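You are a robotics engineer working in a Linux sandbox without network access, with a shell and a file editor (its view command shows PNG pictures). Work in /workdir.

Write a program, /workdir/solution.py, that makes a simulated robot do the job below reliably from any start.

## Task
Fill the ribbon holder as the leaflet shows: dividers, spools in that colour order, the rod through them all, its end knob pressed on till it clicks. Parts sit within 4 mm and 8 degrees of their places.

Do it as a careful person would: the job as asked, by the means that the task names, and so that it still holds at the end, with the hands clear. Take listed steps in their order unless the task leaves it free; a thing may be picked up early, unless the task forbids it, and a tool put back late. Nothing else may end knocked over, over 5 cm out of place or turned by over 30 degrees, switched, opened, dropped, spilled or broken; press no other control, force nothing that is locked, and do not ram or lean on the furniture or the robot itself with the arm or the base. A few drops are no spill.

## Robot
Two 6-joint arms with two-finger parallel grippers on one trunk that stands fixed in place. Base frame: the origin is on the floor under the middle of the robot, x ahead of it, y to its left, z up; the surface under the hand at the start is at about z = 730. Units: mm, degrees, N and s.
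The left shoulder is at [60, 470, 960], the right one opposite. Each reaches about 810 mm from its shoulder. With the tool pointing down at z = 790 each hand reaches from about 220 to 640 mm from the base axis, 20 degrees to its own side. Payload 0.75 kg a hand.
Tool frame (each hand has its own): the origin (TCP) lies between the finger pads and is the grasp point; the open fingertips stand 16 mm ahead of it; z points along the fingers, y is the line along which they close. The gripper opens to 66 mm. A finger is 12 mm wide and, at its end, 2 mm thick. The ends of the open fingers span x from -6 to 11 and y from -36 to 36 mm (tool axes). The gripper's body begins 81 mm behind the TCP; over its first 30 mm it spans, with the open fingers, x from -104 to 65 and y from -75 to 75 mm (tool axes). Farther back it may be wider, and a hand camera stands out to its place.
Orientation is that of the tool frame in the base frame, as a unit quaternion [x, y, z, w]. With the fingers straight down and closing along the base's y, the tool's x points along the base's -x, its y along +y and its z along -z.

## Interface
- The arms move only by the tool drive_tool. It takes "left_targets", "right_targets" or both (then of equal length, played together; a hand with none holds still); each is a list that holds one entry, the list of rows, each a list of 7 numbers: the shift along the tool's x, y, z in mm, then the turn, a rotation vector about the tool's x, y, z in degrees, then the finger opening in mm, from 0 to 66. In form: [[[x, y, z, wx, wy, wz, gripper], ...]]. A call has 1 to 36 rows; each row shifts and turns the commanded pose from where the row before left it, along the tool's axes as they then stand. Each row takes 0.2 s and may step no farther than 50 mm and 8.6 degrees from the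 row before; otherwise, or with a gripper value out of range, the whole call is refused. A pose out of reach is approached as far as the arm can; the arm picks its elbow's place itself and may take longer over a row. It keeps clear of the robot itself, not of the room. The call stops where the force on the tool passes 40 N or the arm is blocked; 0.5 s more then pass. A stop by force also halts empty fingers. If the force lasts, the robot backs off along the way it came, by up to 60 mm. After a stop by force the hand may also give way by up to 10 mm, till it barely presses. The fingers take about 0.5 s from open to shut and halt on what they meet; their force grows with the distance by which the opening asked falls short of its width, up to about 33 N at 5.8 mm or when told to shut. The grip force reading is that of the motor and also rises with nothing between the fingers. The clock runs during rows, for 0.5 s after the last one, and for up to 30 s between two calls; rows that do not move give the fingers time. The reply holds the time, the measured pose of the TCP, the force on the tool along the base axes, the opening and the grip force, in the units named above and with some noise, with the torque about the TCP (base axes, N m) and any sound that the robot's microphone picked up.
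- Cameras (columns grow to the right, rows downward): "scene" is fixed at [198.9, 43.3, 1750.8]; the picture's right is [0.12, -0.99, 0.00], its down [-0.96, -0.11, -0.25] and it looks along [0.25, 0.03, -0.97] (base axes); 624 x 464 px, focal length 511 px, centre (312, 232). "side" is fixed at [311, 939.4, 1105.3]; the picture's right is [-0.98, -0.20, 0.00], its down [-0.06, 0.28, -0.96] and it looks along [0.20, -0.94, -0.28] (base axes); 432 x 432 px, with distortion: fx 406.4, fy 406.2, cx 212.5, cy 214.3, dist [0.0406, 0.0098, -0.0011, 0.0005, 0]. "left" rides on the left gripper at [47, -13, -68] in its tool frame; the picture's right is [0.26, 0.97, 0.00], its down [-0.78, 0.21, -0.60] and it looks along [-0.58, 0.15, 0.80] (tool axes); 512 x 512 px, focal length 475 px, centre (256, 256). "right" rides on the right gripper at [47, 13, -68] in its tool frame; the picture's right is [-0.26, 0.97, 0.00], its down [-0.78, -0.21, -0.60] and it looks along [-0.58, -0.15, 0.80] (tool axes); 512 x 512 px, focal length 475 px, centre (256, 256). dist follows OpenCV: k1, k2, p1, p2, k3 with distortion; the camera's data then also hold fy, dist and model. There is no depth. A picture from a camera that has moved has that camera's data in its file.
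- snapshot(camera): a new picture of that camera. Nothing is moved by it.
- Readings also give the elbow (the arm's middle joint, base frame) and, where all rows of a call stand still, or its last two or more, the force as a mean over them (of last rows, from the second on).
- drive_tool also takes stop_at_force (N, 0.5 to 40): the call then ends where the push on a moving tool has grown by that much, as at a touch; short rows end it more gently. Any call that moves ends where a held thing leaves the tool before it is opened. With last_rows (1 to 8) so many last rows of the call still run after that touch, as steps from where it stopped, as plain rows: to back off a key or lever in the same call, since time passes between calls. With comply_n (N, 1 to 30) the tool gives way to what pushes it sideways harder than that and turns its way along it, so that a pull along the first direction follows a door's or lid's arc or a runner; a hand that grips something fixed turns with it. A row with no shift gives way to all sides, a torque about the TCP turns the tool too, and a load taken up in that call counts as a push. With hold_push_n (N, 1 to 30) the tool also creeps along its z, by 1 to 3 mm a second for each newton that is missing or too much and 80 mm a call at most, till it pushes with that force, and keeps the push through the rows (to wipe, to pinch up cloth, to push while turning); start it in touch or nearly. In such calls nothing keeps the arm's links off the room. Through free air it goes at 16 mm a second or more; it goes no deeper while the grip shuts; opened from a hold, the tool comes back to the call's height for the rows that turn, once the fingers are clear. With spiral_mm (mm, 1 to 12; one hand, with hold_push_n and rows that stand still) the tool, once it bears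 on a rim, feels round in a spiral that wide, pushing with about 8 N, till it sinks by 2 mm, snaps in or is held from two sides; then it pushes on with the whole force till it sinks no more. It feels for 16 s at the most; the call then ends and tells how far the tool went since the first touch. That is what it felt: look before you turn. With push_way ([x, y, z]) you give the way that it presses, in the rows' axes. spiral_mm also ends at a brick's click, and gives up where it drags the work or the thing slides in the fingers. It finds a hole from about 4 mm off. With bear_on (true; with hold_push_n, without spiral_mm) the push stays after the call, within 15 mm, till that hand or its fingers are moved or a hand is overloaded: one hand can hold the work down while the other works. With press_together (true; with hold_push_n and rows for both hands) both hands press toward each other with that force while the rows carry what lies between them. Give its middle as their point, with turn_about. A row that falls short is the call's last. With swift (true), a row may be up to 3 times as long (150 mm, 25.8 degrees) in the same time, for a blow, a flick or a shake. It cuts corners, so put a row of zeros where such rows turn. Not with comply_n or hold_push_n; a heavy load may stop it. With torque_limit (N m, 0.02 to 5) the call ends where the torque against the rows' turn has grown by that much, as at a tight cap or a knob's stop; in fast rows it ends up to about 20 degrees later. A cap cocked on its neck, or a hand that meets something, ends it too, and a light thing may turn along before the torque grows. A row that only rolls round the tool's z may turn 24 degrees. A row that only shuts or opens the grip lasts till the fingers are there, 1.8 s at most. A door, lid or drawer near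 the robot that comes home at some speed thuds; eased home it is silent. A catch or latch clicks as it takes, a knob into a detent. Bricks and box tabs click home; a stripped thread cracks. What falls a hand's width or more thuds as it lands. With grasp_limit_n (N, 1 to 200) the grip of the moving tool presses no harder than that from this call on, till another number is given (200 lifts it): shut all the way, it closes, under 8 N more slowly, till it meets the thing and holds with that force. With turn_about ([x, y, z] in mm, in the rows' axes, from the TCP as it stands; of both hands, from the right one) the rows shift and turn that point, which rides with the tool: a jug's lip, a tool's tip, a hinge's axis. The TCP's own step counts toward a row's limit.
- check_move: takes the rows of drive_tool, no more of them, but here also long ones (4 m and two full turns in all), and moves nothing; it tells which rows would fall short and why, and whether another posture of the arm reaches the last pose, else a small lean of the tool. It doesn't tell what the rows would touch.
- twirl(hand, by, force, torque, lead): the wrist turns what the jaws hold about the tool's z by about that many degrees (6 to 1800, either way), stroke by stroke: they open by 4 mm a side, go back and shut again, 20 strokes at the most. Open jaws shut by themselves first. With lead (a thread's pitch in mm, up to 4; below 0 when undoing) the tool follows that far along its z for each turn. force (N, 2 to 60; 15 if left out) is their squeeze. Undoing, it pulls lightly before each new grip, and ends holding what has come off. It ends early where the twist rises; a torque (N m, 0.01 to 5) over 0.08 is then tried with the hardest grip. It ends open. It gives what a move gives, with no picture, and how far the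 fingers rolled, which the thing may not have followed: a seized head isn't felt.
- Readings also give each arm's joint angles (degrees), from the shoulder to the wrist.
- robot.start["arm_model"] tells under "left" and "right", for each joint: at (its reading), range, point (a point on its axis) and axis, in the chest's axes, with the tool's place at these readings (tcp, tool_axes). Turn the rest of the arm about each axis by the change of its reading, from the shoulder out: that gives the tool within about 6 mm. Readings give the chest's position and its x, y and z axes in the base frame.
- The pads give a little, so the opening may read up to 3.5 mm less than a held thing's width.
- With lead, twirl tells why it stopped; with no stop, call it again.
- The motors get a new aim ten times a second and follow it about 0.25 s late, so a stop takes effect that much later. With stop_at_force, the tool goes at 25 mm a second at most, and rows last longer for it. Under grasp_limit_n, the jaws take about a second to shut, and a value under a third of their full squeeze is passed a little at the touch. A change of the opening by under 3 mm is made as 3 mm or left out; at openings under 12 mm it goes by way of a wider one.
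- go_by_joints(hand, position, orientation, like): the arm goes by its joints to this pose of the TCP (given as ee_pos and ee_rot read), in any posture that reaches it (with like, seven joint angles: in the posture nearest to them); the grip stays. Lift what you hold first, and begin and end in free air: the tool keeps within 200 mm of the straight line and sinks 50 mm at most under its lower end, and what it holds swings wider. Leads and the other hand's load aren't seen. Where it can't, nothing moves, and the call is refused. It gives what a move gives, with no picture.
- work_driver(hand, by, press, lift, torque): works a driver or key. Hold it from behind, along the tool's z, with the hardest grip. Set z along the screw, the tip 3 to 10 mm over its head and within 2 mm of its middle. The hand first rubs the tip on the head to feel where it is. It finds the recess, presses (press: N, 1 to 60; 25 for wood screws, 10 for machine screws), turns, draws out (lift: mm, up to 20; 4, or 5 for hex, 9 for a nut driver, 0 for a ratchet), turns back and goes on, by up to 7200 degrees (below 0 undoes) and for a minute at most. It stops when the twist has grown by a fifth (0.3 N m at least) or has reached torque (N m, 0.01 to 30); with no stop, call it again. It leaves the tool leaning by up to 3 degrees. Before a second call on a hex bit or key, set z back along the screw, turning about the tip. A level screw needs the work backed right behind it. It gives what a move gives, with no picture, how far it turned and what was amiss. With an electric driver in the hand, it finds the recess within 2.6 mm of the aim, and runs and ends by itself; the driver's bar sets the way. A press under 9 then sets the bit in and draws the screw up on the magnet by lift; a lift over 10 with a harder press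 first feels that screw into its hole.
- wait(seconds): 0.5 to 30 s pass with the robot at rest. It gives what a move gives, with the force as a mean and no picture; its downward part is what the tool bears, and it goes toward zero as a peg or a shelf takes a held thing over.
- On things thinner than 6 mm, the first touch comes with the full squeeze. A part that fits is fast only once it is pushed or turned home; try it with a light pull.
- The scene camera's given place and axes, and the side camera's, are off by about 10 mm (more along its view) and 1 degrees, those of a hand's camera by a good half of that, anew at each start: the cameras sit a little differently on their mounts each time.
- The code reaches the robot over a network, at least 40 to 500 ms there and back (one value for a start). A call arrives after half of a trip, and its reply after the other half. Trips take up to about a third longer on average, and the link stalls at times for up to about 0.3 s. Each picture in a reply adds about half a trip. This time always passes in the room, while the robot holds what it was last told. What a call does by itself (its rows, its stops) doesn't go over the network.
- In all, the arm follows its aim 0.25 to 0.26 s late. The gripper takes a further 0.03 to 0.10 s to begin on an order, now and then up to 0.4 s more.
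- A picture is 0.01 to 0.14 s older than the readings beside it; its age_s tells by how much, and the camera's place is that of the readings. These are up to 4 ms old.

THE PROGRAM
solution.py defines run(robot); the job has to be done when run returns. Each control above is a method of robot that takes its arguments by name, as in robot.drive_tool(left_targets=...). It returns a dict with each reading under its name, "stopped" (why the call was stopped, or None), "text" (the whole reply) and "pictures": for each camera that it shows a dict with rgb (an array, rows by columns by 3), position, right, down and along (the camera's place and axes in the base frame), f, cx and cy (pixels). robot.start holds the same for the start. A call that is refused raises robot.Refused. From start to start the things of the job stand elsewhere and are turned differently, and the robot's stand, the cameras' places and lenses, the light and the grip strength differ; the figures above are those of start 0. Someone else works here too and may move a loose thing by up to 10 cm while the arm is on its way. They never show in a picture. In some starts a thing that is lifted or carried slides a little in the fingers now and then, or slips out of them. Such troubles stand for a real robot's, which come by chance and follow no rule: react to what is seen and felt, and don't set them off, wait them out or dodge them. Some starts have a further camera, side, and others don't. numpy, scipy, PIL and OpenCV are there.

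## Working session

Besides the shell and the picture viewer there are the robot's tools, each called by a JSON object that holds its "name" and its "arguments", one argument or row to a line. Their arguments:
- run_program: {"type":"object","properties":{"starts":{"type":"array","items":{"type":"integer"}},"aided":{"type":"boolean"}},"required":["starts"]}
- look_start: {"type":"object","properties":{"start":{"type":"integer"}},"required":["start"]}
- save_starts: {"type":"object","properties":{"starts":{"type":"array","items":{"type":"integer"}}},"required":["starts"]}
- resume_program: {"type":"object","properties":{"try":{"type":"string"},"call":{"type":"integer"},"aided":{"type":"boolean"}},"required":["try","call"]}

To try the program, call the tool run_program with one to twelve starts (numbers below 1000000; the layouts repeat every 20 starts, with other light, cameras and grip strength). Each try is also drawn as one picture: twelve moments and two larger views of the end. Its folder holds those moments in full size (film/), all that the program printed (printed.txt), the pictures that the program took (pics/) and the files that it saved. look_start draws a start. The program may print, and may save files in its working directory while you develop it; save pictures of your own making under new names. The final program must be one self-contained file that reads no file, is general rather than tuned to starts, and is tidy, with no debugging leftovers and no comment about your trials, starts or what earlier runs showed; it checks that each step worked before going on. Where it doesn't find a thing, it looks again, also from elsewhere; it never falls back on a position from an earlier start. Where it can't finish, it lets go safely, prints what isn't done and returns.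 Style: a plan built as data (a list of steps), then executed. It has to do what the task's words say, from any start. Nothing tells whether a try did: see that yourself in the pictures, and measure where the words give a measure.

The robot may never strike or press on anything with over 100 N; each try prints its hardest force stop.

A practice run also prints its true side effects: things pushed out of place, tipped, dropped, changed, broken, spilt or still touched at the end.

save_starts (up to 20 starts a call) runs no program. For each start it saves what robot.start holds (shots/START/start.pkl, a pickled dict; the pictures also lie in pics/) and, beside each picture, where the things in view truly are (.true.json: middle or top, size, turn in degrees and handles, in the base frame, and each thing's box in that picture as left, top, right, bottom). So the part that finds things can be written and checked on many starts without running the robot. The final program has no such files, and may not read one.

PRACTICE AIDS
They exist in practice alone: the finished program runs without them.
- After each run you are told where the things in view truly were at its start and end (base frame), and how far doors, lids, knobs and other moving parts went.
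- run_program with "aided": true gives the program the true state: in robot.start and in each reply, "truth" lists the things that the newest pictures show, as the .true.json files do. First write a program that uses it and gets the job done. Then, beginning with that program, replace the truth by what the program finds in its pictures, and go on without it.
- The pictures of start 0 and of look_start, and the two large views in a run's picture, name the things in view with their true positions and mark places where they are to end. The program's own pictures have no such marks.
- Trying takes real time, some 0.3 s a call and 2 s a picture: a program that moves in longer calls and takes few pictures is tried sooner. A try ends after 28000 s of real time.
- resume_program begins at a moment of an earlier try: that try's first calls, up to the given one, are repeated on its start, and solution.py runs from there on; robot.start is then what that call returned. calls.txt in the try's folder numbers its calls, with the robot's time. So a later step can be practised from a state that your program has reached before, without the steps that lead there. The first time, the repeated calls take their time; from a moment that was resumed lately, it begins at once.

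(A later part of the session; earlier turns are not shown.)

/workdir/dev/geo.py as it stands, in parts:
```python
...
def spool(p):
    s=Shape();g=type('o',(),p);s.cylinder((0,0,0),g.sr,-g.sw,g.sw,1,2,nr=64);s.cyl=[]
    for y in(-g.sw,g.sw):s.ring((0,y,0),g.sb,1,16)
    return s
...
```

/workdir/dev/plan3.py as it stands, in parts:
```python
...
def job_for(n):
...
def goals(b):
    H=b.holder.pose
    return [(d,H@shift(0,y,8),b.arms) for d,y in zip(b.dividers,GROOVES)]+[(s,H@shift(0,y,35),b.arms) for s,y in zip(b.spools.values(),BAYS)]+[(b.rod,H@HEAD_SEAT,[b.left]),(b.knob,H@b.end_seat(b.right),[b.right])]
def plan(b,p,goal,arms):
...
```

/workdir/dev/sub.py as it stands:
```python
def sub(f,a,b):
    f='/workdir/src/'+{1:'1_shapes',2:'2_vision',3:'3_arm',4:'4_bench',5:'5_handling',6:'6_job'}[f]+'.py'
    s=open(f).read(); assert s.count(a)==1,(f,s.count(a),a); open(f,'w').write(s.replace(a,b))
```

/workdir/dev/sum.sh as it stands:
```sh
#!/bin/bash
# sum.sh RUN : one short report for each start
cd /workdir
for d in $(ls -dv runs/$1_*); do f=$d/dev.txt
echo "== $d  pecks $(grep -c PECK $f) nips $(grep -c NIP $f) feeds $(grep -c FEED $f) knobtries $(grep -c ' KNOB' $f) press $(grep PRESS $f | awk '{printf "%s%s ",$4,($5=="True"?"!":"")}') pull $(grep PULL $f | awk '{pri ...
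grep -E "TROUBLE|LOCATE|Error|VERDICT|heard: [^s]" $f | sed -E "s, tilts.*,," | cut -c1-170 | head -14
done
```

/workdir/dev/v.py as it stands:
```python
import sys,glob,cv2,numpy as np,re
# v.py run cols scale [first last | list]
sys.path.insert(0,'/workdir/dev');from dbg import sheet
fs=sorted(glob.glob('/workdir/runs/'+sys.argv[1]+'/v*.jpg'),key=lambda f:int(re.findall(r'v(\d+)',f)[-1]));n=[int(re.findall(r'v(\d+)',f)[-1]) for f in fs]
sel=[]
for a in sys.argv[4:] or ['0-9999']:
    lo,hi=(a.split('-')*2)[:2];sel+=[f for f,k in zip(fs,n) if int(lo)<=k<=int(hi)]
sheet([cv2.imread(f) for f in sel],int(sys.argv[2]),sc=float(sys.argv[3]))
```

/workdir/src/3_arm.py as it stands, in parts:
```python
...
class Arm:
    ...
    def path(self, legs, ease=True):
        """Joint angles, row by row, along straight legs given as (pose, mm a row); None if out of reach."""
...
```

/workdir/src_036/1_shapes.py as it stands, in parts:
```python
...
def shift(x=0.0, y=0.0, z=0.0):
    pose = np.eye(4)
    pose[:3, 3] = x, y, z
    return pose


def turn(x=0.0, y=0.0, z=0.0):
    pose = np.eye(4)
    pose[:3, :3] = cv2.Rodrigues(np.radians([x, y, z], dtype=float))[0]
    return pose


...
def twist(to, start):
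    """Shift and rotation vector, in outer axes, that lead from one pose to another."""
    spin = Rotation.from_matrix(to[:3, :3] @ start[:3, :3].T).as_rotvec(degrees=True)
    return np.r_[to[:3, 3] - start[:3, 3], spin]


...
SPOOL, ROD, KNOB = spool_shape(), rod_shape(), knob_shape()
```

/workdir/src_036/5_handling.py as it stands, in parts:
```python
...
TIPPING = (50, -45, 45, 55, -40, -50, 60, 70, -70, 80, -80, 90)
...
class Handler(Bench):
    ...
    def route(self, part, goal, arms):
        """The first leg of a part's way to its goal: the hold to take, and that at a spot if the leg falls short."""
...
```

{"name": "run_program", "arguments": {
  "starts": [60,52,61,62,63,64,65,66],
  "aided": true
}}

```text
start 60: the program ran to its end; ended at 761 s after 509 calls; force stops 0; side effects: none; picture: runs/037_start60/film.png
truly, at the start (base frame, mm): ribbon spool middle [380.0, -25.0, 765.0], turned 0.0 degrees; ribbon spool middle [380.0, -181.0, 765.0], turned 0.0 degrees; ribbon spool middle [380.0, -129.0, 765.0], turned 0.0 degrees; ribbon spool middle [380.0, 27.0, 765.0], turned 0.0 degrees; ribbon spool middle [380.0, -77.0, 765.0], turned 0.0 degrees; divider middle [530.0, -68.0, 759.0], turned -90.0 degrees; divider middle [530.0, -108.0, 759.0], turned -90.0 degrees; divider middle [530.0, -148.0, 759.0], turned -90.0 degrees; divider middle [530.0, -188.0, 759.0], turned -90.0 degrees; spool rod middle [360.0, 324.0, 757.0], turned -179.0 degrees; end knob middle [346.0, 133.0, 748.0], turned 7.0 degrees; ribbon work board middle [450.0, 122.0, 744.0], turned -90.0 degrees; ribbon holder middle [490.0, 122.0, 767.0], turned -90.0 degrees
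truly, at the end (base frame, mm): ribbon spool middle [487.0, 177.0, 775.0], turned 179.0 degrees; ribbon spool middle [488.0, 149.0, 775.0], turned -2.0 degrees; ribbon spool middle [487.0, 121.0, 775.0], turned -1.0 degrees; ribbon spool middle [491.0, 93.0, 775.0], turned -1.0 degrees; ribbon spool middle [486.0, 66.0, 775.0], turned 179.0 degrees; divider middle [490.0, 164.0, 769.0], turned -91.0 degrees; divider middle [490.0, 136.0, 769.0], turned -91.0 degrees; divider middle [489.0, 107.0, 769.0], turned -91.0 degrees; divider middle [489.0, 80.0, 769.0], turned -91.0 degrees; spool rod middle [489.0, 126.0, 774.0], turned -164.0 degrees; end knob middle [488.0, 36.0, 774.0], turned 180.0 degrees; leaf pane middle [446.0, 608.0, 739.0], turned 0.0 degrees; leaf pane middle [444.0, 692.0, 739.0], turned -94.0 degrees; leaf pane middle [552.0, 596.0, 739.0], turned 144.0 degrees
The ribbon holder is filled.

start 52: the program ran to its end; ended at 916 s after 609 calls; force stops 0; side effects: none; picture: runs/037_start52/film.png
truly, at the start (base frame, mm): ribbon spool middle [380.0, 25.0, 765.0], turned 0.0 degrees; ribbon spool middle [380.0, -131.0, 765.0], turned 0.0 degrees; ribbon spool middle [380.0, -79.0, 765.0], turned 0.0 degrees; ribbon spool middle [380.0, 77.0, 765.0], turned 0.0 degrees; ribbon spool middle [380.0, -27.0, 765.0], turned 0.0 degrees; divider middle [530.0, -18.0, 759.0], turned -90.0 degrees; divider middle [530.0, -58.0, 759.0], turned -90.0 degrees; divider middle [530.0, -98.0, 759.0], turned -90.0 degrees; divider middle [530.0, -138.0, 759.0], turned -90.0 degrees; spool rod middle [360.0, 374.0, 757.0], turned -179.0 degrees; end knob middle [402.0, 276.0, 748.0], turned -127.0 degrees; ribbon holder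 middle [490.0, 172.0, 767.0], turned -90.0 degrees; ribbon work board middle [450.0, 172.0, 744.0], turned -90.0 degrees; ribbon holder leaflet middle [779.0, 151.0, 863.0], turned -96.0 degrees
truly, at the end (base frame, mm): ribbon spool middle [492.0, 221.0, 775.0], turned -178.0 degrees; ribbon spool middle [489.0, 194.0, 775.0], turned 2.0 degrees; ribbon spool middle [494.0, 166.0, 775.0], turned -179.0 degrees; ribbon spool middle [493.0, 138.0, 775.0], turned 1.0 degrees; ribbon spool middle [493.0, 111.0, 775.0], turned -179.0 degrees; divider middle [491.0, 209.0, 769.0], turned 92.0 degrees; divider middle [492.0, 180.0, 769.0], turned 92.0 degrees; divider middle [493.0, 153.0, 769.0], turned 92.0 degrees; divider middle [493.0, 125.0, 769.0], turned 92.0 degrees; spool rod middle [491.0, 170.0, 774.0], turned -162.0 degrees; end knob middle [493.0, 81.0, 774.0], turned 2.0 degrees; leaf pane middle [446.0, 658.0, 739.0], turned 0.0 degrees; leaf pane middle [444.0, 742.0, 739.0], turned -94.0 degrees; leaf pane middle [552.0, 646.0, 739.0], turned 144.0 degrees; leaf pane middle [545.0, 724.0, 739.0], turned 38.0 degrees
The ribbon holder is filled.

start 61: the program ran to its end; ended at 335 s after 173 calls; force stops 0; side effects: none; picture: runs/037_start61/film.png
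truly, at the start (base frame, mm): ribbon spool middle [330.0, 25.0, 765.0], turned 0.0 degrees; ribbon spool middle [330.0, -131.0, 765.0], turned 0.0 degrees; ribbon spool middle [330.0, -79.0, 765.0], turned 0.0 degrees; ribbon spool middle [330.0, 77.0, 765.0], turned 0.0 degrees; ribbon spool middle [330.0, -27.0, 765.0], turned 0.0 degrees; divider middle [480.0, -18.0, 759.0], turned -90.0 degrees; divider middle [480.0, -58.0, 759.0], turned -90.0 degrees; divider middle [480.0, -98.0, 759.0], turned -90.0 degrees; divider middle [480.0, -138.0, 759.0], turned -90.0 degrees; spool rod middle [310.0, 374.0, 757.0], turned -179.0 degrees; end knob middle [325.0, 231.0, 748.0], turned 84.0 degrees; ribbon holder middle [440.0, 172.0, 767.0], turned -90.0 degrees; ribbon work board middle [400.0, 172.0, 744.0], turned -90.0 degrees; ribbon holder leaflet middle [722.0, 95.0, 863.0], turned -88.0 degrees
truly, at the end (base frame, mm): ribbon spool middle [330.0, 25.0, 765.0], turned 0.0 degrees; ribbon spool middle [330.0, -131.0, 766.0], turned 0.0 degrees; ribbon spool middle [330.0, -79.0, 765.0], turned 0.0 degrees; ribbon spool middle [330.0, 77.0, 765.0], turned 0.0 degrees; ribbon spool middle [330.0, -27.0, 765.0], turned 0.0 degrees; divider middle [440.0, 214.0, 769.0], turned -90.0 degrees; divider middle [440.0, 186.0, 769.0], turned -90.0 degrees; divider middle [438.0, 158.0, 769.0], turned -90.0 degrees; divider middle [239.0, 11.0, 741.0], turned -104.0 degrees; spool rod middle [310.0, 374.0, 757.0], turned -179.0 degrees; end knob middle [325.0, 231.0, 748.0], turned 84.0 degrees; leaf pane middle [396.0, 658.0, 739.0], turned 0.0 degrees; leaf pane middle [394.0, 742.0, 739.0], turned -94.0 degrees; leaf pane middle [502.0, 646.0, 739.0], turned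 144.0 degrees; leaf pane middle [495.0, 724.0, 739.0], turned 38.0 degrees; ribbon holder middle [439.0, 172.0, 767.0], turned -90.0 degrees
Trying to slot divider 4 into its grooves: the divider 4 is not where it was expected.
Trying to slot divider 4 into its grooves: the divider 4 lies so that no hand can bring it to its place.
Trying to slot divider 4 into its grooves: the divider 4 lies so that no hand can bring it to its place.
Trying to slot divider 4 into its grooves: the divider 4 lies so that no hand can bring it to its place.
Trying to slot divider 4 into its grooves: the divider 4 lies so that no hand can bring it to its place.
Trying to slot divider 4 into its grooves: the divider 4 lies so that no hand can bring it to its place.
Not done: slot divider 4 into its grooves; lay the red spool in its bay; lay the orange spool in its bay; lay the yellow spool in its bay; lay the green spool in its bay; lay the purple spool in its bay; centre the spools in their bays; push the rod through from the left; press the knob on till it clicks; check that the spools are still centred.

start 62: the program ran to its end; ended at 883 s after 499 calls; force stops 0; side effects: none; picture: runs/037_start62/film.png
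truly, at the start (base frame, mm): ribbon spool middle [380.0, -25.0, 765.0], turned 0.0 degrees; ribbon spool middle [380.0, -181.0, 765.0], turned 0.0 degrees; ribbon spool middle [380.0, -129.0, 765.0], turned 0.0 degrees; ribbon spool middle [380.0, 27.0, 765.0], turned 0.0 degrees; ribbon spool middle [380.0, -77.0, 765.0], turned 0.0 degrees; divider middle [530.0, -68.0, 759.0], turned -90.0 degrees; divider middle [530.0, -108.0, 759.0], turned -90.0 degrees; divider middle [530.0, -148.0, 759.0], turned -90.0 degrees; divider middle [530.0, -188.0, 759.0], turned -90.0 degrees; spool rod middle [360.0, 324.0, 757.0], turned -179.0 degrees; end knob middle [407.0, 85.0, 748.0], turned 68.0 degrees; ribbon work board middle [450.0, 122.0, 744.0], turned -90.0 degrees; ribbon holder middle [490.0, 122.0, 767.0], turned -90.0 degrees
truly, at the end (base frame, mm): ribbon spool middle [486.0, 179.0, 775.0], turned -180.0 degrees; ribbon spool middle [489.0, 151.0, 775.0], turned 1.0 degrees; ribbon spool middle [486.0, 122.0, 775.0], turned 1.0 degrees; ribbon spool middle [492.0, 94.0, 775.0], turned -179.0 degrees; ribbon spool middle [488.0, 66.0, 775.0], turned -180.0 degrees; divider middle [488.0, 165.0, 769.0], turned -89.0 degrees; divider middle [488.0, 137.0, 769.0], turned -89.0 degrees; divider middle [489.0, 109.0, 769.0], turned -89.0 degrees; divider middle [489.0, 81.0, 769.0], turned -89.0 degrees; spool rod middle [488.0, 127.0, 774.0], turned -163.0 degrees; end knob middle [490.0, 38.0, 774.0], turned 1.0 degrees; leaf pane middle [446.0, 608.0, 739.0], turned 0.0 degrees; leaf pane middle [443.0, 692.0, 739.0], turned -94.0 degrees; leaf pane middle [551.0, 597.0, 739.0], turned 144.0 degrees; leaf pane middle [544.0, 674.0, 739.0], turned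 38.0 degrees
The ribbon holder is filled.

start 63: the program ran to its end; ended at 714 s after 420 calls; force stops 0; side effects: none; picture: runs/037_start63/film.png
truly, at the start (base frame, mm): ribbon spool middle [330.0, -125.0, 765.0], turned 0.0 degrees; ribbon spool middle [330.0, -281.0, 765.0], turned 0.0 degrees; ribbon spool middle [330.0, -229.0, 765.0], turned 0.0 degrees; ribbon spool middle [330.0, -73.0, 765.0], turned 0.0 degrees; ribbon spool middle [330.0, -177.0, 765.0], turned 0.0 degrees; divider middle [480.0, -168.0, 759.0], turned -90.0 degrees; divider middle [480.0, -208.0, 759.0], turned -90.0 degrees; divider middle [480.0, -248.0, 759.0], turned -90.0 degrees; divider middle [480.0, -288.0, 759.0], turned -90.0 degrees; spool rod middle [310.0, 224.0, 757.0], turned -179.0 degrees; end knob middle [354.0, -19.0, 748.0], turned -73.0 degrees; ribbon holder middle [440.0, 22.0, 767.0], turned -90.0 degrees; ribbon work board middle [400.0, 22.0, 744.0], turned -90.0 degrees
truly, at the end (base frame, mm): ribbon spool middle [450.0, 76.0, 775.0], turned -7.0 degrees; ribbon spool middle [451.0, 48.0, 775.0], turned -5.0 degrees; ribbon spool middle [447.0, 20.0, 775.0], turned -5.0 degrees; ribbon spool middle [441.0, -9.0, 775.0], turned -5.0 degrees; ribbon spool middle [439.0, -36.0, 775.0], turned -6.0 degrees; divider middle [451.0, 61.0, 769.0], turned -96.0 degrees; divider middle [448.0, 33.0, 769.0], turned -96.0 degrees; divider middle [446.0, 5.0, 769.0], turned -96.0 degrees; divider middle [443.0, -23.0, 769.0], turned -96.0 degrees; spool rod middle [446.0, 23.0, 774.0], turned -170.0 degrees; end knob middle [438.0, -67.0, 774.0], turned 174.0 degrees; leaf pane middle [396.0, 508.0, 739.0], turned 0.0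 degrees; leaf pane middle [394.0, 592.0, 739.0], turned -94.0 degrees; leaf pane middle [502.0, 496.0, 739.0], turned 144.0 degrees; leaf pane middle [495.0, 574.0, 739.0], turned 38.0 degrees; leaf frame middle [510.0, 758.0, 736.0], turned -90.0 degrees
The ribbon holder is filled.

start 64: the program ran to its end; ended at 856 s after 548 calls; force stops 0; side effects: none; picture: runs/037_start64/film.png
truly, at the start (base frame, mm): ribbon spool middle [430.0, -25.0, 765.0], turned 0.0 degrees; ribbon spool middle [430.0, -181.0, 765.0], turned 0.0 degrees; ribbon spool middle [430.0, -129.0, 765.0], turned 0.0 degrees; ribbon spool middle [430.0, 27.0, 765.0], turned 0.0 degrees; ribbon spool middle [430.0, -77.0, 765.0], turned 0.0 degrees; divider middle [580.0, -68.0, 759.0], turned -90.0 degrees; divider middle [580.0, -108.0, 759.0], turned -90.0 degrees; divider middle [580.0, -148.0, 759.0], turned -90.0 degrees; divider middle [580.0, -188.0, 759.0], turned -90.0 degrees; spool rod middle [410.0, 324.0, 757.0], turned -179.0 degrees; end knob middle [432.0, 172.0, 748.0], turned -152.0 degrees; ribbon work board middle [500.0, 122.0, 744.0], turned -90.0 degrees; ribbon holder middle [540.0, 122.0, 767.0], turned -90.0 degrees
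truly, at the end (base frame, mm): ribbon spool middle [535.0, 177.0, 775.0], turned -179.0 degrees; ribbon spool middle [540.0, 150.0, 775.0], turned -179.0 degrees; ribbon spool middle [536.0, 122.0, 775.0], turned 1.0 degrees; ribbon spool middle [538.0, 94.0, 775.0], turned 179.0 degrees; ribbon spool middle [541.0, 66.0, 775.0], turned -180.0 degrees; divider middle [537.0, 163.0, 769.0], turned -89.0 degrees; divider middle [538.0, 136.0, 769.0], turned -89.0 degrees; divider middle [538.0, 108.0, 769.0], turned -89.0 degrees; divider middle [539.0, 80.0, 769.0], turned -89.0 degrees; spool rod middle [537.0, 126.0, 774.0], turned -163.0 degrees; end knob middle [538.0, 36.0, 774.0], turned 1.0 degrees; leaf pane middle [496.0, 608.0, 739.0], turned 0.0 degrees; leaf pane middle [494.0, 692.0, 739.0], turned -94.0 degrees; leaf pane middle [602.0, 596.0, 739.0], turned 144.0 degrees; leaf pane middle [595.0, 674.0, 739.0], turned 38.0 degrees
The ribbon holder is filled.

start 65: the program ran to its end; ended at 923 s after 584 calls; force stops 0; side effects: none; picture: runs/037_start65/film.png
truly, at the start (base frame, mm): ribbon spool middle [330.0, -25.0, 765.0], turned 0.0 degrees; ribbon spool middle [330.0, -181.0, 765.0], turned 0.0 degrees; ribbon spool middle [330.0, -129.0, 765.0], turned 0.0 degrees; ribbon spool middle [330.0, 27.0, 765.0], turned 0.0 degrees; ribbon spool middle [330.0, -77.0, 765.0], turned 0.0 degrees; divider middle [480.0, -68.0, 759.0], turned -90.0 degrees; divider middle [480.0, -108.0, 759.0], turned -90.0 degrees; divider middle [480.0, -148.0, 759.0], turned -90.0 degrees; divider middle [480.0, -188.0, 759.0], turned -90.0 degrees; spool rod middle [310.0, 324.0, 757.0], turned -179.0 degrees; end knob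 middle [384.0, 14.0, 749.0], turned 179.0 degrees; ribbon holder middle [440.0, 122.0, 767.0], turned -90.0 degrees; ribbon work board middle [400.0, 122.0, 744.0], turned -90.0 degrees; ribbon holder leaflet middle [705.0, 7.0, 863.0], turned -93.0 degrees
truly, at the end (base frame, mm): ribbon spool middle [441.0, 176.0, 775.0], turned 179.0 degrees; ribbon spool middle [441.0, 149.0, 775.0], turned -1.0 degrees; ribbon spool middle [437.0, 120.0, 775.0], turned -2.0 degrees; ribbon spool middle [440.0, 92.0, 775.0], turned -1.0 degrees; ribbon spool middle [437.0, 64.0, 775.0], turned 179.0 degrees; divider middle [439.0, 162.0, 769.0], turned -91.0 degrees; divider middle [439.0, 134.0, 769.0], turned -91.0 degrees; divider middle [439.0, 106.0, 769.0], turned 89.0 degrees; divider middle [439.0, 79.0, 769.0], turned 90.0 degrees; spool rod middle [438.0, 125.0, 774.0], turned -165.0 degrees; end knob middle [437.0, 35.0, 774.0], turned -1.0 degrees; leaf pane middle [396.0, 608.0, 739.0], turned 0.0 degrees; leaf pane middle [502.0, 596.0, 739.0], turned 144.0 degrees
Trying to press the knob on till it clicks: the holder is not where it was expected.
The ribbon holder is filled.

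start 66: the program ran to its end; ended at 814 s after 531 calls; force stops 0; side effects: none; picture: runs/037_start66/film.png
truly, at the start (base frame, mm): ribbon spool middle [380.0, -75.0, 765.0], turned 0.0 degrees; ribbon spool middle [380.0, -231.0, 765.0], turned 0.0 degrees; ribbon spool middle [380.0, -179.0, 765.0], turned 0.0 degrees; ribbon spool middle [380.0, -23.0, 765.0], turned 0.0 degrees; ribbon spool middle [380.0, -127.0, 765.0], turned 0.0 degrees; divider middle [530.0, -118.0, 759.0], turned -90.0 degrees; divider middle [530.0, -158.0, 759.0], turned -90.0 degrees; divider middle [530.0, -198.0, 759.0], turned -90.0 degrees; divider middle [530.0, -238.0, 759.0], turned -90.0 degrees; spool rod middle [360.0, 274.0, 757.0], turned -179.0 degrees; end knob middle [350.0, 47.0, 748.0], turned 52.0 degrees; ribbon holder middle [490.0, 72.0, 767.0], turned -90.0 degrees; ribbon work board middle [450.0, 72.0, 744.0], turned -90.0 degrees
truly, at the end (base frame, mm): ribbon spool middle [497.0, 125.0, 775.0], turned 179.0 degrees; ribbon spool middle [499.0, 97.0, 775.0], turned -2.0 degrees; ribbon spool middle [496.0, 68.0, 775.0], turned -2.0 degrees; ribbon spool middle [499.0, 40.0, 775.0], turned 179.0 degrees; ribbon spool middle [499.0, 14.0, 775.0], turned -1.0 degrees; divider middle [498.0, 111.0, 769.0], turned -91.0 degrees; divider middle [498.0, 83.0, 769.0], turned -91.0 degrees; divider middle [497.0, 55.0, 769.0], turned -91.0 degrees; divider middle [498.0, 27.0, 769.0], turned -90.0 degrees; spool rod middle [497.0, 73.0, 774.0], turned -164.0 degrees; end knob middle [496.0, -17.0, 774.0], turned -1.0 degrees; leaf pane middle [446.0, 558.0, 739.0], turned 0.0 degrees; leaf pane middle [444.0, 642.0, 739.0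], turned -94.0 degrees; leaf pane middle [552.0, 546.0, 739.0], turned 144.0 degrees; leaf pane middle [545.0, 624.0, 739.0], turned 38.0 degrees
Trying to press the knob on till it clicks: the knob is not where it was expected.
The ribbon holder is filled.
```

```bash
cd /workdir && dev/sum.sh 037; f=runs/037_start61/dev.txt; awk '/CHECKPOINT slot_divider2/{p=1} p' $f | cut -c1-200 | head -24
```

```text
== runs/037_start52  pecks 4 nips 5 feeds 21 knobtries 1 press 15 18!  pull -0.1  holder [ 2.8 -5.   0.8  0.   0.   0.6]
[c609 t916] VERDICT div 0.9 spool 2.8 spool y [-1.8 -0.7 -0.8 -0.8  0.2] x [ 1.  -2.6  1.7  0.1 -0.5] rod [ -1.2   3.3 774. ] knob [ -1.2 -85.7 774. ]
== runs/037_start60  pecks 5 nips 1 feeds 22 knobtries 1 press 15!  pull 0.2  holder [-0.   3.7  0.8  0.   0.  -1.4]
[c509 t761] VERDICT div 1.0 spool 3.2 spool y [-0.8 -0.8 -0.8 -0.7  0.2] x [-3.1 -1.8 -2.5  1.8 -2.9] rod [ -0.5   4.2 774. ] knob [ -0.5 -85.8 774. ]
== runs/037_start61  pecks 3 nips 0 feeds 0 knobtries 0 press  pull  
[c160 t304] TROUBLE slot divider 4 into its grooves the divider 4 is not where it was expected
[c166 t318] LOCATE divider 4 [-198.1 -157.9   15. ] [-182.5 -169.6    2.    52.2  -90.9  -90.9] 113 0.90 0.0
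[c166 t318] TROUBLE slot divider 4 into its grooves the divider 4 lies so that no hand can bring it to its place
[c169 t328] TROUBLE slot divider 4 into its grooves the divider 4 lies so that no hand can bring it to its place
[c170 t328] TROUBLE slot divider 4 into its grooves the divider 4 lies so that no hand can bring it to its place
[c171 t328] TROUBLE slot divider 4 into its grooves the divider 4 lies so that no hand can bring it to its place
[c172 t328] TROUBLE slot divider 4 into its grooves the divider 4 lies so that no hand can bring it to its place
[c173 t328] VERDICT div 180.8 spool 227.2 spool y [-114.7 -138.4 -162.1 -185.9 -209.6] x [-65.7 -71.2 -76.6 -82.  -87.4] rod [-54.6 238.8 757. ] knob [-54.6  95.  748. ]
== runs/037_start62  pecks 4 nips 1 feeds 19 knobtries 1 press 15 18 21!  pull -0.4  holder [-0.1  1.3  0.8  0.   0.  -0.1]
[c499 t883] VERDICT div 0.7 spool 3.1 spool y [ 0.  -0.  -0.9 -1.1 -1. ] x [-1.2  1.1 -2.5  2.8 -1.8] rod [ -0.4   4.  774. ] knob [ -0.4 -85.  774. ]
== runs/037_start63  pecks 5 nips 1 feeds 19 knobtries 1 press 15!  pull -0.3  holder [ 7.9 -2.6  0.8  0.   0.  -6.9]
[c420 t714] VERDICT div 0.6 spool 3.6 spool y [ 1.   1.2  1.  -0.4  0.5] x [-2.1  1.4 -0.1 -3.5 -3.1] rod [ -1.4   3.9 774. ] knob [ -1.4 -86.5 774. ]
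== runs/037_start64  pecks 4 nips 1 feeds 24 knobtries 1 press 15 18 21 24 27!  pull 0.6  holder [-1.3  0.5  0.8  0.   0.  -0.1]
[c548 t855] VERDICT div 1.0 spool 2.5 spool y [-0.7  0.2  0.3  0.3  0.2] x [-2.4  2.3 -2.  -0.3  2.4] rod [ -1.    4.3 774. ] knob [ -1.  -85.7 774. ]
== runs/037_start65  pecks 5 nips 2 feeds 16 knobtries 2 press 15 18!  pull -0.2  holder [ 0.2  1.5  0.8  0.   0.  -1.8]
[c505 t793] TROUBLE press the knob on till it clicks the holder is not where it was expected
[c584 t923] VERDICT div 1.0 spool 2.1 spool y [-0.2  0.8 -0.3 -0.2 -0.3] x [ 1.4  1.7 -2.   1.3 -1.4] rod [ -1.1   4.7 774. ] knob [ -1.1 -85.3 774. ]
== runs/037_start66  pecks 5 nips 2 feeds 18 knobtries 1 press 15 18 21!  pull -0.3  holder [ 8.5 -2.4  0.8  0.   0.  -1.6]
[c456 t680] TROUBLE press the knob on till it clicks the knob is not where it was expected
[c463 t696] LOCATE knob [-83.3 -54.8  15. ] [-83.8 -53.6  -0.    0.    0.  150. ] 54 0.89 0.0
[c531 t814] VERDICT div 0.9 spool 2.2 spool y [-0.  0. -1. -1.  1.] x [-1.4  0.9 -1.7  1.6  1.9] rod [ -0.8   4.  774. ] knob [ -0.8 -86.  774. ]
[c140 t269] CHECKPOINT slot_divider2
[c140 t269] route divider 4 right width 4 open 32 ease 61 tool [  39.9 -310.1   42.     0.     0.    -0.2] grip [-0.  0. 42.  0.  0.  0.] spot (array([-178., -175.,    0.,    0.,    0.,   60.]), 70)
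[c145 t281]   look r n435 sup0.84 dtool [-3.4  0.5 -1.6 -0.5  0.   0.1] board:316/0.88 d4:119/0.72 
[c147 t284]   look r n455 sup0.89 dtool [-0.4 -0.2 -0.5  0.   0.1 -0. ] board:305/0.89 d4:150/0.89 
[c147 t284]   miss [ 0.8 -0.2  0.5 -0.1  0.  -0.2]
[c149 t286]   gap 3.1 33.2 [-0.4 -0.2 -0.3 -0.1 -0.1  0.1]
[c153 t295]   look r n402 sup0.89 dtool [ 0.5 -1.5  0.3  0.1  0.1  0.1] board:185/0.87 green:123/0.96 purple:94/0.83 HELD 88/0.89 [ 0.2 -0.1 -0.7  0.3  0.3 -0.3]
[c154 t297]   lower 2.0 [-0.1 -0.2  1.9 -0.2 -0.1 -0.1] [-3.8 -8.4  3.2]
[c155 t299]   lower -2.6 [0.5 0.6 1.7 0.1 0.  0. ] [-1.3 -1.5 11.8]
[c160 t304]   look r n961 sup0.84 dtool [ 0.8 -1.7 -0.   0.1  0.4  0.1] board:300/0.87 holder:115/0.92 d3:14/0.93 d4:108/0.42 red:70/0.89 green:248/0.90 purple:119/0.90 
[c160 t304] TROUBLE slot divider 4 into its grooves the divider 4 is not where it was expected
[c164 t312] find_holder [-1.5  0.4  0.8  0.   0.   0.1] 0.89425313
[c166 t318]   look l n709 sup0.89 dtool [-1.9 -1.5 -0.8 -0.8  0.6 -0. ] board:328/0.90 red:106/0.84 yellow:15/0.50 green:149/0.90 purple:111/0.96 
[c166 t318] LOCATE divider 4 [-198.1 -157.9   15. ] [-182.5 -169.6    2.    52.2  -90.9  -90.9] 113 0.90 0.0
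[c166 t318] TROUBLE slot divider 4 into its grooves the divider 4 lies so that no hand can bring it to its place
[c169 t328] find_holder [-1.5  0.4  0.8  0.   0.   0.1] 0.8971359
[c169 t328] TROUBLE slot divider 4 into its grooves the divider 4 lies so that no hand can bring it to its place
[c170 t328] find_holder [-1.5  0.4  0.8  0.   0.   0.1] 0.89463633
[c170 t328] TROUBLE slot divider 4 into its grooves the divider 4 lies so that no hand can bring it to its place
[c171 t328] find_holder [-1.5  0.4  0.8  0.   0.   0.1] 0.89710146
[c171 t328] TROUBLE slot divider 4 into its grooves the divider 4 lies so that no hand can bring it to its place
[c172 t328] find_holder [-1.5  0.4  0.8  0.   0.   0.1] 0.895149
[c172 t328] TROUBLE slot divider 4 into its grooves the divider 4 lies so that no hand can bring it to its place
[c172 t328] CHECKPOINT stand_clear
```

View /workdir/runs/037_start61/film.png

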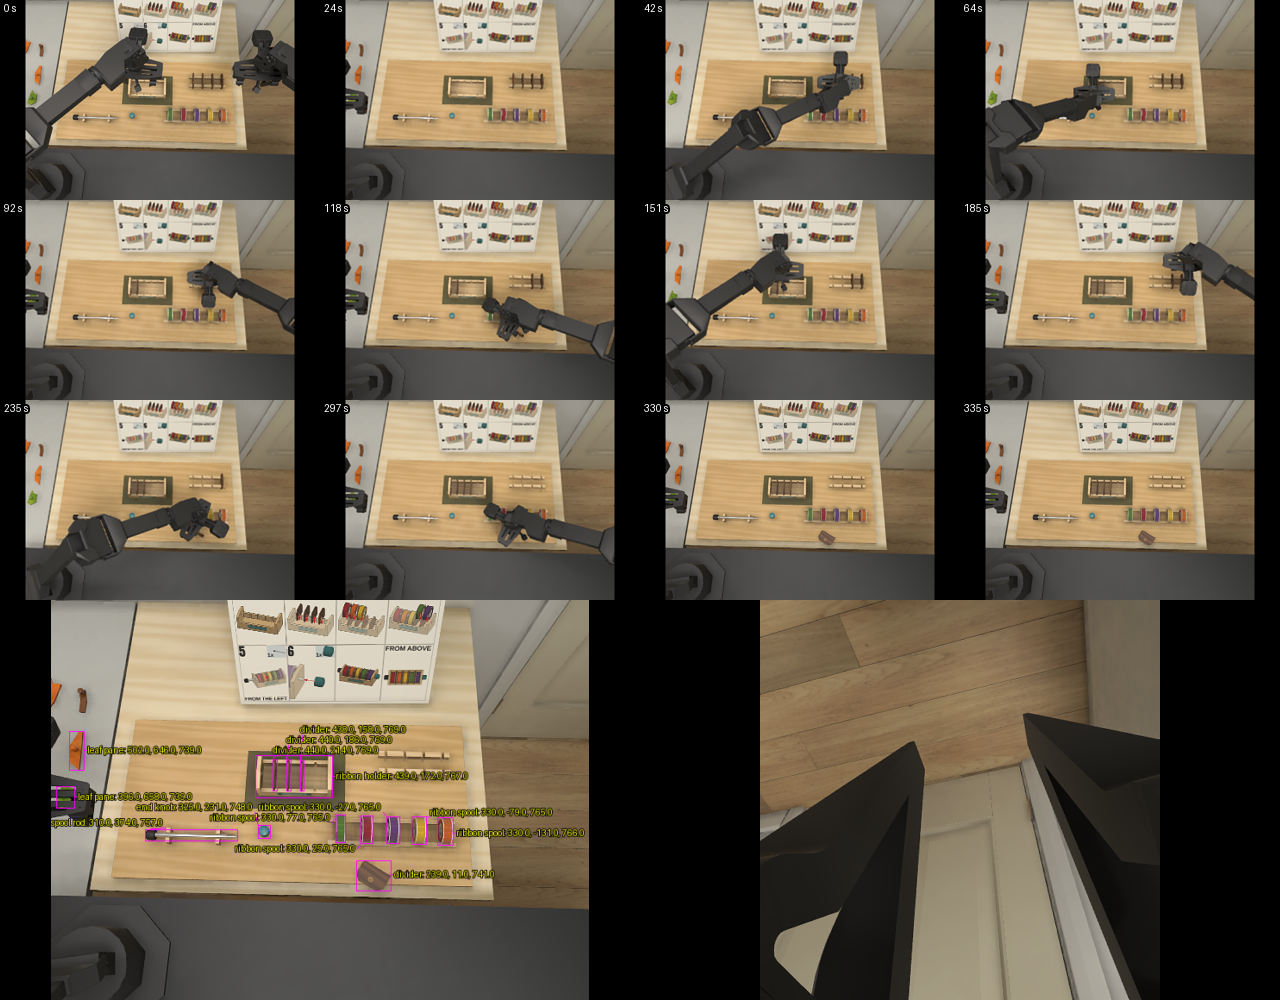

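```bash
cd /workdir && python3 dev/v.py 037_start61 3 0.8 147-170; grep -hE "stands|route div" runs/037_start61/dev.txt | cut -c1-200; for d in runs/037_* runs/034_*; do echo $d $(grep -c "route div.*array" $d/dev.txt) $(grep -c "route [a-z]* spool.*array" $d/dev.txt) $(grep -c "route \(rod\|knob\).*array" $d/dev.txt); done
```

```text
[c19 t29] route divider 1 left width 4 open 32 ease 42 tool [  19.2 -189.9   34.9    0.   -30.     0.1] grip [-21.    0.   34.9   0.  -30.    0. ] spot None
[c42 t70] route divider 2 right width 4 open 32 ease 54 tool [  36.4 -230.1   41.5   23.4    0.1 -178. ] grip [ 4.1  0.  41.5  0.  15.   0. ] spot (array([-178., -200.,    0.,    0.,    0.,   60.]), 5
[c65 t118]   stands [-0.8 -0.3  0.   0.   0.   0.1]
[c65 t118] route divider 2 left width 4 open 32 ease 70 tool [-171.  -185.7   36.8  -10.5   -6.  -119.6] grip [-15.8   0.   36.8   0.  -10.    0. ] spot None
[c90 t169] route divider 3 right width 4 open 32 ease 68 tool [  35.7 -270.1   41.5  -23.5    0.1  178.2] grip [ 4.1  0.  41.5  0.  15.   0. ] spot (array([-178., -200.,    0.,    0.,    0.,   60.]), 
[c113 t217]   stands [-0.6  0.6  0.   0.   0.  -0.2]
[c113 t217] route divider 3 left width 4 open 32 ease 70 tool [-171.3 -185.5   36.8  -10.5   -6.  -119.6] grip [-15.8   0.   36.8   0.  -10.    0. ] spot None
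[c140 t269] route divider 4 right width 4 open 32 ease 61 tool [  39.9 -310.1   42.     0.     0.    -0.2] grip [-0.  0. 42.  0.  0.  0.] spot (array([-178., -175.,    0.,    0.,    0.,   60.]), 70)
runs/037_start52 4 1 1
runs/037_start60 4 2 0
runs/037_start61 3 0 0
runs/037_start62 4 2 0
runs/037_start63 1 1 0
runs/037_start64 4 2 1
runs/037_start65 4 2 0
runs/037_start66 3 2 0
runs/034_start48 4 2 1
runs/034_start50 0 0 0
runs/034_start51 4 2 0
runs/034_start52 4 1 1
runs/034_start53 2 0 0
runs/034_start54 1 2 0
runs/034_start55 3 1 1
runs/034_start56 4 3 0
runs/034_start57 4 2 1
runs/034_start58 3 1 1
runs/034_start59 3 1 0
runs/034_start60 4 2 0
```

View /workdir/tmp/a.png

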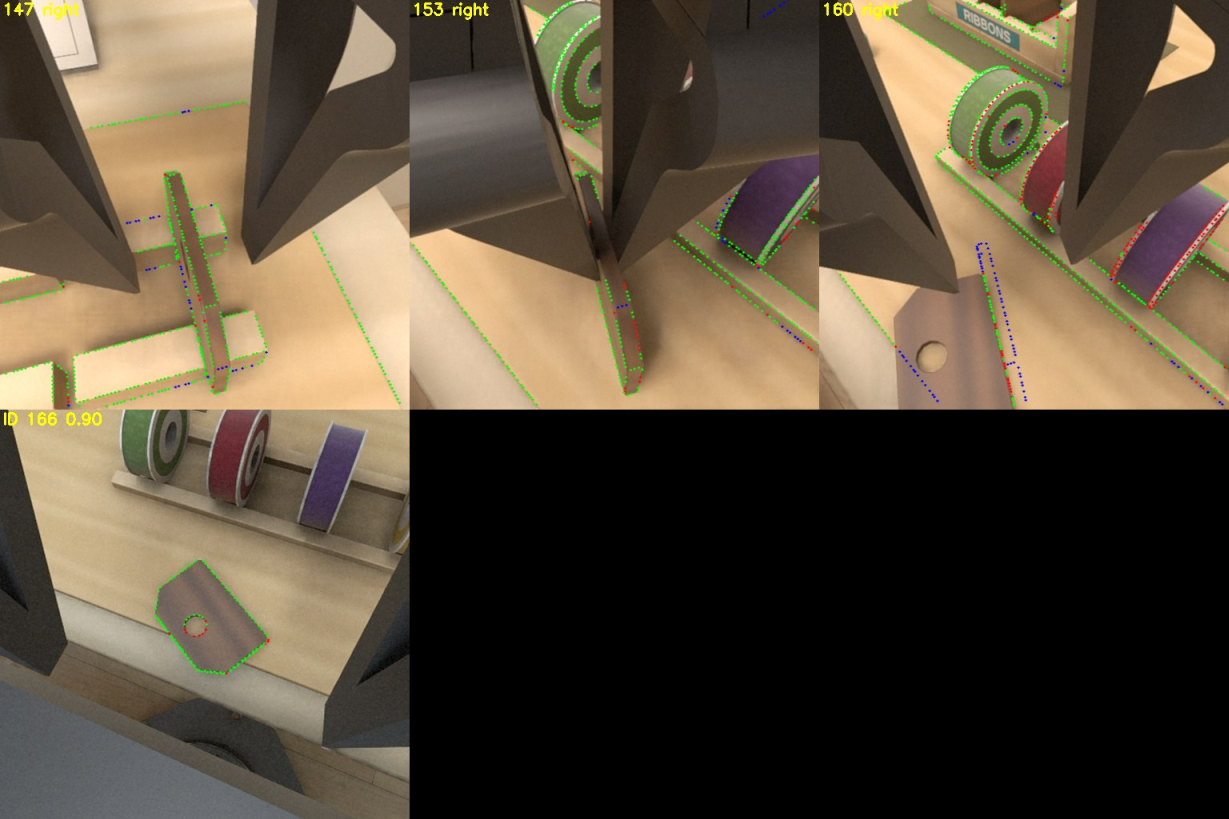

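```bash
cd /workdir && cat dev/flat.py; cat dev/plan3.py | head -40; grep -h -B3 "stands" runs/037_*/dev.txt | grep -E "lower -|stands" | cut -c1-110 | head -50
```

```text
import sys;sys.path.insert(0,'/workdir/dev');from plan3 import *
kind,rest,count=sys.argv[1],int(sys.argv[2]),int(sys.argv[3])
rng=np.random.default_rng(int(sys.argv[4]) if len(sys.argv)>4 else 0);fails=0
for t in range(count):
    n=rng.choice(list(LAY));b,h=job_for(n)
    G=goals(b);k=dict(d=rng.integers(4),s=4+rng.integers(5),r=9,k=10)[kind]
    for p,goal,arms in G[:k]: p.pose=goal
    p,goal,arms=G[k]
    while True:
        pose=shift(rng.uniform(-200,110),rng.uniform(-330,330 if kind=='r' else 150))@turn(z=rng.uniform(-180,180))@RESTS[p.shape][rest]
        pts=carry(pose,p.shape.points)
        if off_board(pts).max()<5 and b.free(pts,np.full(len(pts),1.),p): break
    p.pose=pose;mid=carry(pose,p.shape.middle);r=plan(b,p,goal,arms);fails+='FAIL' in r
    if 'FAIL' in r or '-v' in sys.argv: print(n,h[:2],p.name,mid.round()[:2],pose[:2,0].round(1),r)
print('fails',fails,'of',count)
import sys;sys.path.insert(0,'/workdir/dev');from reach import *
def job_for(n):
    T=[]
    for f in glob.glob('/workdir/shots/%d/pics/*.true.json'%n):
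        d=json.load(open(f));T+=d if isinstance(d,list) else d.get('things',[])
    h=[t for t in T if t['name']=='ribbon holder'][0]['centre'];k=[t for t in T if t['name']=='end knob']
    r=R();r.start=pickle.load(open('/workdir/shots/%d/start.pkl'%n,'rb'));b=Job(r)
    for a in b.arms: a.base=shift(-h[0],-h[1],-739)
    for d,y in zip(b.dividers,RACK_SLOTS): d.pose=shift(RACK_X,y)
    for j,s in enumerate(b.spools.values()): s.pose=shift(-110,-95-52*((j*2+n)%5),26.8)
    b.rod.pose=shift(-130,280,18.5);b.knob.pose=shift(k[0]['centre'][0]-h[0],k[0]['centre'][1]-h[1]) if k else shift(-100,50)
    return b,h
def goals(b):
    H=b.holder.pose
    return [(d,H@shift(0,y,8),b.arms) for d,y in zip(b.dividers,GROOVES)]+[(s,H@shift(0,y,35),b.arms) for s,y in zip(b.spools.values(),BAYS)]+[(b.rod,H@HEAD_SEAT,[b.left]),(b.knob,H@b.end_seat(b.right),[b.right])]
def plan(b,p,goal,arms):
    out=[];t=time.time()
    for _ in range(5):
        try: h,spot=b.route(p,goal,arms)
        except Trouble as e: out.append('FAIL');break
        tool=h.pose@h.grip.tool
        out.append('%s w%d o%d l%.0f/%.0f e%.0f'%(h.arm.side[0],h.grip.width,h.opening,np.degrees(np.arccos(-tool[2,2])),np.degrees(np.arccos(-h.grip.tool[2,2])),h.ease))
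        if spot is None: break
        p.pose=spot.pose;out.append('>%s'%twist(spot.pose,np.eye(4)).round().astype(int)[[0,1,2,5]])
    return ' '.join(out)+' %.1fs'%(time.time()-t)
if __name__=='__main__':
    for n in map(int,sys.argv[1:]):
        b,h=job_for(n);print('layout',n,h[:2])
        for p,goal,arms in goals(b):
            print('  ',p.name,plan(b,p,goal,arms));p.pose=goal
[c34 t58]   lower -1.9 [ 1.7  0.7  0.4  0.1 -0.2 -0.2] [-0.3 -0.7  4.8]
[c39 t63]   stands [0.3 1.9 0.  0.  0.  0.3]
[c80 t140]   lower -1.7 [ 0.7 -0.3  1.4 -0.1 -0.1  0.2] [-0.5 -2.2  6.1]
[c85 t145]   stands [-0.3 -0.   0.   0.   0.  -0.1]
[c126 t222]   lower -2.6 [ 1.7  0.5  0.2  0.2 -0.1  0.2] [ 1.4 -0.7 11.9]
[c131 t226]   stands [-1.3 -0.5  0.   0.   0.   0.1]
[c171 t300]   lower -1.6 [ 1.3  0.4  0.9  0.2 -0.3  0.1] [-2.2 -5.5  3.9]
[c176 t306]   stands [-1.2 -0.2  0.   0.   0.  -0.3]
[c242 t411]   lower -2.3 [ 0.5  0.6 -0.5 -0.2 -0.1 -0.2] [1.2 2.3 8.6]
[c243 t412]   lower -5.0 [ 0.7  0.9 -0.5 -0.1 -0.2 -0.2] [-0.5  1.1 12.9]
[c248 t417]   stands [-3.3 -0.   0.   0.   0.   0.1]
[c518 t772]   lower -2.5 [ 0.4 -0.6 -1.1 -0.2  0.  -0.1] [-0.3 -1.4  6.2]
[c519 t773]   lower -5.6 [ 0.8 -1.1 -1.3 -0.2 -0.3 -0.1] [-1.7  4.3  8.8]
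[c524 t778]   stands [-0.7  0.1  0.   0.   0.   0. ]
[c31 t47]   lower -2.7 [-0.3  1.4 -0.4  0.1  0.1 -0.2] [ -3.2 -12.9   4. ]
[c36 t52]   stands [-0.1  1.2  0.   0.   0.  -0. ]
[c73 t114]   lower -2.0 [ 0.1  1.1 -0.5  0.2 -0.1 -0. ] [-0.2  2.9  4.4]
[c74 t115]   lower -5.0 [ 0.4  1.6 -0.4  0.3 -0.3  0.1] [-0.3  2.7  6.7]
[c79 t120]   stands [-0.3  0.2  0.   0.   0.  -0.3]
[c118 t185]   lower -2.3 [ 0.3  0.8  0.3  0.1  0.  -0.1] [-2.6 -9.1  4.7]
[c123 t190]   stands [-1.3  0.2  0.   0.   0.  -0.6]
[c160 t252]   lower -2.4 [-0.6  0.3 -0.2  0.1 -0.1  0.1] [ -4.  -12.4   4.8]
[c161 t253]   lower -4.7 [ 0.   1.  -0.5  0.2 -0.2  0.1] [ -3.5 -11.2   6.5]
[c166 t258]   stands [-0.5  0.6  0.   0.   0.  -0.3]
[c227 t354]   lower -2.8 [ 0.4  0.3  0.  -0.1 -0.1  0.1] [-2.3 -6.9  4.7]
[c232 t358]   stands [ 4.3  0.3  0.  -0.  -0.   0.4]
[c272 t425]   lower -1.9 [-0.1  0.7  0.6  0.2 -0.  -0.2] [-0.8  0.2  6.9]
[c277 t429]   stands [ 7.2  0.2  0.  -0.  -0.   0.1]
[c60 t113]   lower -2.5 [-0.1  0.9  1.1  0.4 -0.  -0.1] [ -5.7 -11.2   5.8]
[c65 t118]   stands [-0.8 -0.3  0.   0.   0.   0.1]
[c108 t212]   lower -1.9 [-0.6  0.2  1.2  0.1 -0.   0.2] [-4.5 -8.1  5.6]
[c113 t217]   stands [-0.6  0.6  0.   0.   0.  -0.2]
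[c31 t55]   lower -1.8 [-1.   0.8  0.7  0.   0.1  0.1] [-1.6 -3.6  3.9]
[c36 t60]   stands [-0.5 -0.7  0.   0.   0.  -0.7]
[c74 t133]   lower -1.9 [-0.6  0.4  0.3  0.1 -0.1  0.3] [-3.1 -9.5  4.5]
[c75 t134]   lower -4.2 [ 0.   1.4  0.4  0.2 -0.2 -0.1] [ -4.3 -11.6   5.1]
[c80 t140]   stands [-0.3  0.6  0.   0.   0.  -0.7]
[c116 t211]   lower -2.0 [-0.8  1.7  0.9  0.2 -0.2  0.3] [-2.9 -9.8  6.4]
[c121 t216]   stands [-0.4  0.   0.   0.   0.  -0.8]
[c161 t291]   lower -2.4 [-0.4  1.1  0.6  0.3 -0.2  0. ] [-0.1  2.8  5.7]
[c166 t296]   stands [-1.   0.5  0.   0.   0.  -0.8]
[c227 t408]   lower -3.6 [-0.1 -0.4 -0.5 -0.1  0.   0.1] [-1.2 -1.5  8.6]
[c232 t414]   stands [-4.3 -0.9  0.   0.   0.   0.1]
[c272 t491]   lower -2.7 [-0.5  0.2 -0.3 -0.  -0.1  0.1] [0.7 3.4 8.8]
[c277 t496]   stands [ 3.  -1.3  0.   0.   0.  -0. ]
[c33 t61]   lower -1.9 [-0.7 -0.4  0.4 -0.1  0.2  0.3] [0.3 0.8 6.1]
[c38 t66]   stands [-2.  -0.6  0.   0.   0.  -0.3]
[c147 t267]   lower -3.9 [-0.6 -0.7  0.5 -0.2  0.  -0.1] [-1.6 -3.9 12. ]
[c152 t272]   stands [-9.3  0.   0.   0.   0.   0.1]
[c32 t52]   lower -1.2 [ 0.3  0.4  0.7  0.  -0.1  0.1] [ -2.6 -11.8   4.6]
```

```bash
cd /workdir && cat dev/reach.py | head -12; cat > /tmp/ed.py <<'EOF'
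import sys; sys.path.insert(0,'/workdir/dev')
from sub import sub
sub(5,"for lean in TIPPING)],\n    SPOOL","for lean in (*TIPPING, 110, -110, 130, -130))],\n    SPOOL")
EOF
python3 /tmp/ed.py
cat > dev/flat2.py <<'EOF'
import sys;sys.path.insert(0,'/workdir/dev');from plan3 import *
# falls from the relay spot
rng=np.random.default_rng(0)
for n in map(int,sys.argv[1:]):
    b,h=job_for(n);G=goals(b)
    for k in range(4):
        p,goal,arms=G[k];keep=p.pose
        hold,spot=b.route(p,goal,arms)
        if spot is not None and k in (0,3):
            for side in (1,-1):
                p.pose=spot.pose@shift(0,-2*side,2)@turn(x=90*side)
                print(n,h[:2],k,twist(spot.pose,np.eye(4)).round()[[0,1,5]],side,plan(b,p,goal,arms))
        p.pose=goal
EOF
(python3 dev/flat2.py 0 1 3 4 > tmp/f1.txt &  python3 dev/flat2.py 5 6 10 12 > tmp/f2.txt; wait); cat tmp/f1.txt tmp/f2.txt | cut -c1-220
```

```text
import sys;sys.path.insert(0,'/workdir/dev');from dbg import *
g=lib();globals().update({k:v for k,v in g.items() if not k.startswith('__')})
class R: pass
LAY={0:(490,122),1:(440,172),3:(440,22),4:(540,122),5:(440,122),6:(490,72),10:(440,-28),12:(490,172)}
def bench_for(n):
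    r=R();r.start=pickle.load(open('/workdir/shots/%d/start.pkl'%n,'rb'));b=Bench(r)
    for a in b.arms: a.base=shift(-LAY[n][0],-LAY[n][1],-739)
    return b
def elbow(a,p,seed=None):
    j=a.joints_for(p,seed);return '--' if j is None else '%2d'%j[2]
if __name__=='__main__':
    b=bench_for(0);print(b.left.chain.limits.T,b.right.chain.limits.T);print(b.left.chain.points,b.left.chain.tool[:3,3], b.left.chain.home,b.right.chain.home)
0 [490.0, 122.0] 0 [-178.  -50.    0.] 1 l w62 o66 l20/110 e50 >[-158 -125    2   69] l w62 o66 l45/45 e50 >[-178  -50    0    0] l w4 o32 l10/10 e70 2.5s
0 [490.0, 122.0] 0 [-178.  -50.    0.] -1 l w62 o66 l30/60 e50 >[-178 -125    0  -90] l w4 o32 l10/10 e70 0.8s
0 [490.0, 122.0] 3 [-178.  -50.    0.] 1 l w62 o66 l20/110 e50 >[-158 -125    2   69] l w62 o66 l45/45 e50 >[-178  -50    0    0] l w4 o32 l10/10 e70 2.5s
0 [490.0, 122.0] 3 [-178.  -50.    0.] -1 l w62 o66 l30/60 e50 >[-178 -125    0  -90] l w4 o32 l10/10 e70 0.8s
1 [440.0, 172.0] 3 [-178. -175.   60.] 1 FAIL 1.0s
1 [440.0, 172.0] 3 [-178. -175.   60.] -1 FAIL 1.2s
3 [440.0, 22.0] 0 [-178.  -25.  180.] 1 l w62 o66 l40/50 e50 >[-178  -25    0  180] l w4 o32 l10/10 e61 0.6s
3 [440.0, 22.0] 0 [-178.  -25.  180.] -1 r w41 o66 l15/90 e70 >[-178   20    2  127] r w62 o66 l35/55 e43 >[-178   25    0    0] l w4 o32 l10/10 e70 6.8s
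4 [540.0, 122.0] 0 [-178.  -50.    0.] 1 l w41 o66 l0/90 e69 >[-178   -5    2  127] r w62 o66 l30/60 e50 >[-178 -125    0  -60] l w4 o32 l10/10 e70 4.9s
4 [540.0, 122.0] 0 [-178.  -50.    0.] -1 l w62 o66 l40/50 e50 >[-178  -50    0  180] l w4 o32 l10/10 e70 0.8s
4 [540.0, 122.0] 3 [-178.  -50.    0.] 1 l w41 o66 l0/90 e69 >[-178   -5    2  127] r w62 o66 l30/60 e50 >[-178 -125    0  -60] l w4 o32 l20/20 e70 4.8s
4 [540.0, 122.0] 3 [-178.  -50.    0.] -1 l w62 o66 l40/50 e50 >[-178  -50    0  180] l w4 o32 l20/20 e70 0.8s
5 [440.0, 122.0] 0 [-178. -150.   60.] 1 FAIL 0.8s
5 [440.0, 122.0] 0 [-178. -150.   60.] -1 FAIL 1.8s
5 [440.0, 122.0] 3 [-178. -125.   60.] 1 FAIL 0.8s
5 [440.0, 122.0] 3 [-178. -125.   60.] -1 FAIL 1.0s
6 [490.0, 72.0] 0 [-178.  -50.    0.] 1 l w41 o66 l0/90 e62 >[-178   45    2  127] l w62 o66 l40/50 e49 >[-178  -50    0  180] l w4 o32 l10/10 e70 3.7s
6 [490.0, 72.0] 0 [-178.  -50.    0.] -1 l w41 o66 l0/90 e70 >[-178   45    2  127] l w62 o66 l40/50 e49 >[-178  -50    0  180] l w4 o32 l10/10 e70 4.2s
12 [490.0, 172.0] 0 [-178. -175.   90.] 1 r w62 o66 l10/80 e50 >[-158 -175    2  -69] l w62 o66 l45/45 e50 >[-178  -50    0    0] l w4 o32 l10/10 e70 2.5s
12 [490.0, 172.0] 0 [-178. -175.   90.] -1 l w62 o66 l20/70 e50 >[-158 -175    2  -69] l w62 o66 l45/45 e50 >[-178  -50    0    0] l w4 o32 l10/10 e70 4.1s
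12 [490.0, 172.0] 3 [-178. -175.  120.] 1 l w62 o66 l40/130 e50 >[-178   -5    2  127] l w62 o66 l30/60 e50 >[-178 -175    0  -90] l w4 o32 l10/10 e70 2.3s
12 [490.0, 172.0] 3 [-178. -175.  120.] -1 l w62 o66 l20/70 e50 >[-158 -175    2  -69] l w62 o66 l45/45 e50 >[-178  -50    0    0] l w4 o32 l10/10 e70 3.0s
```

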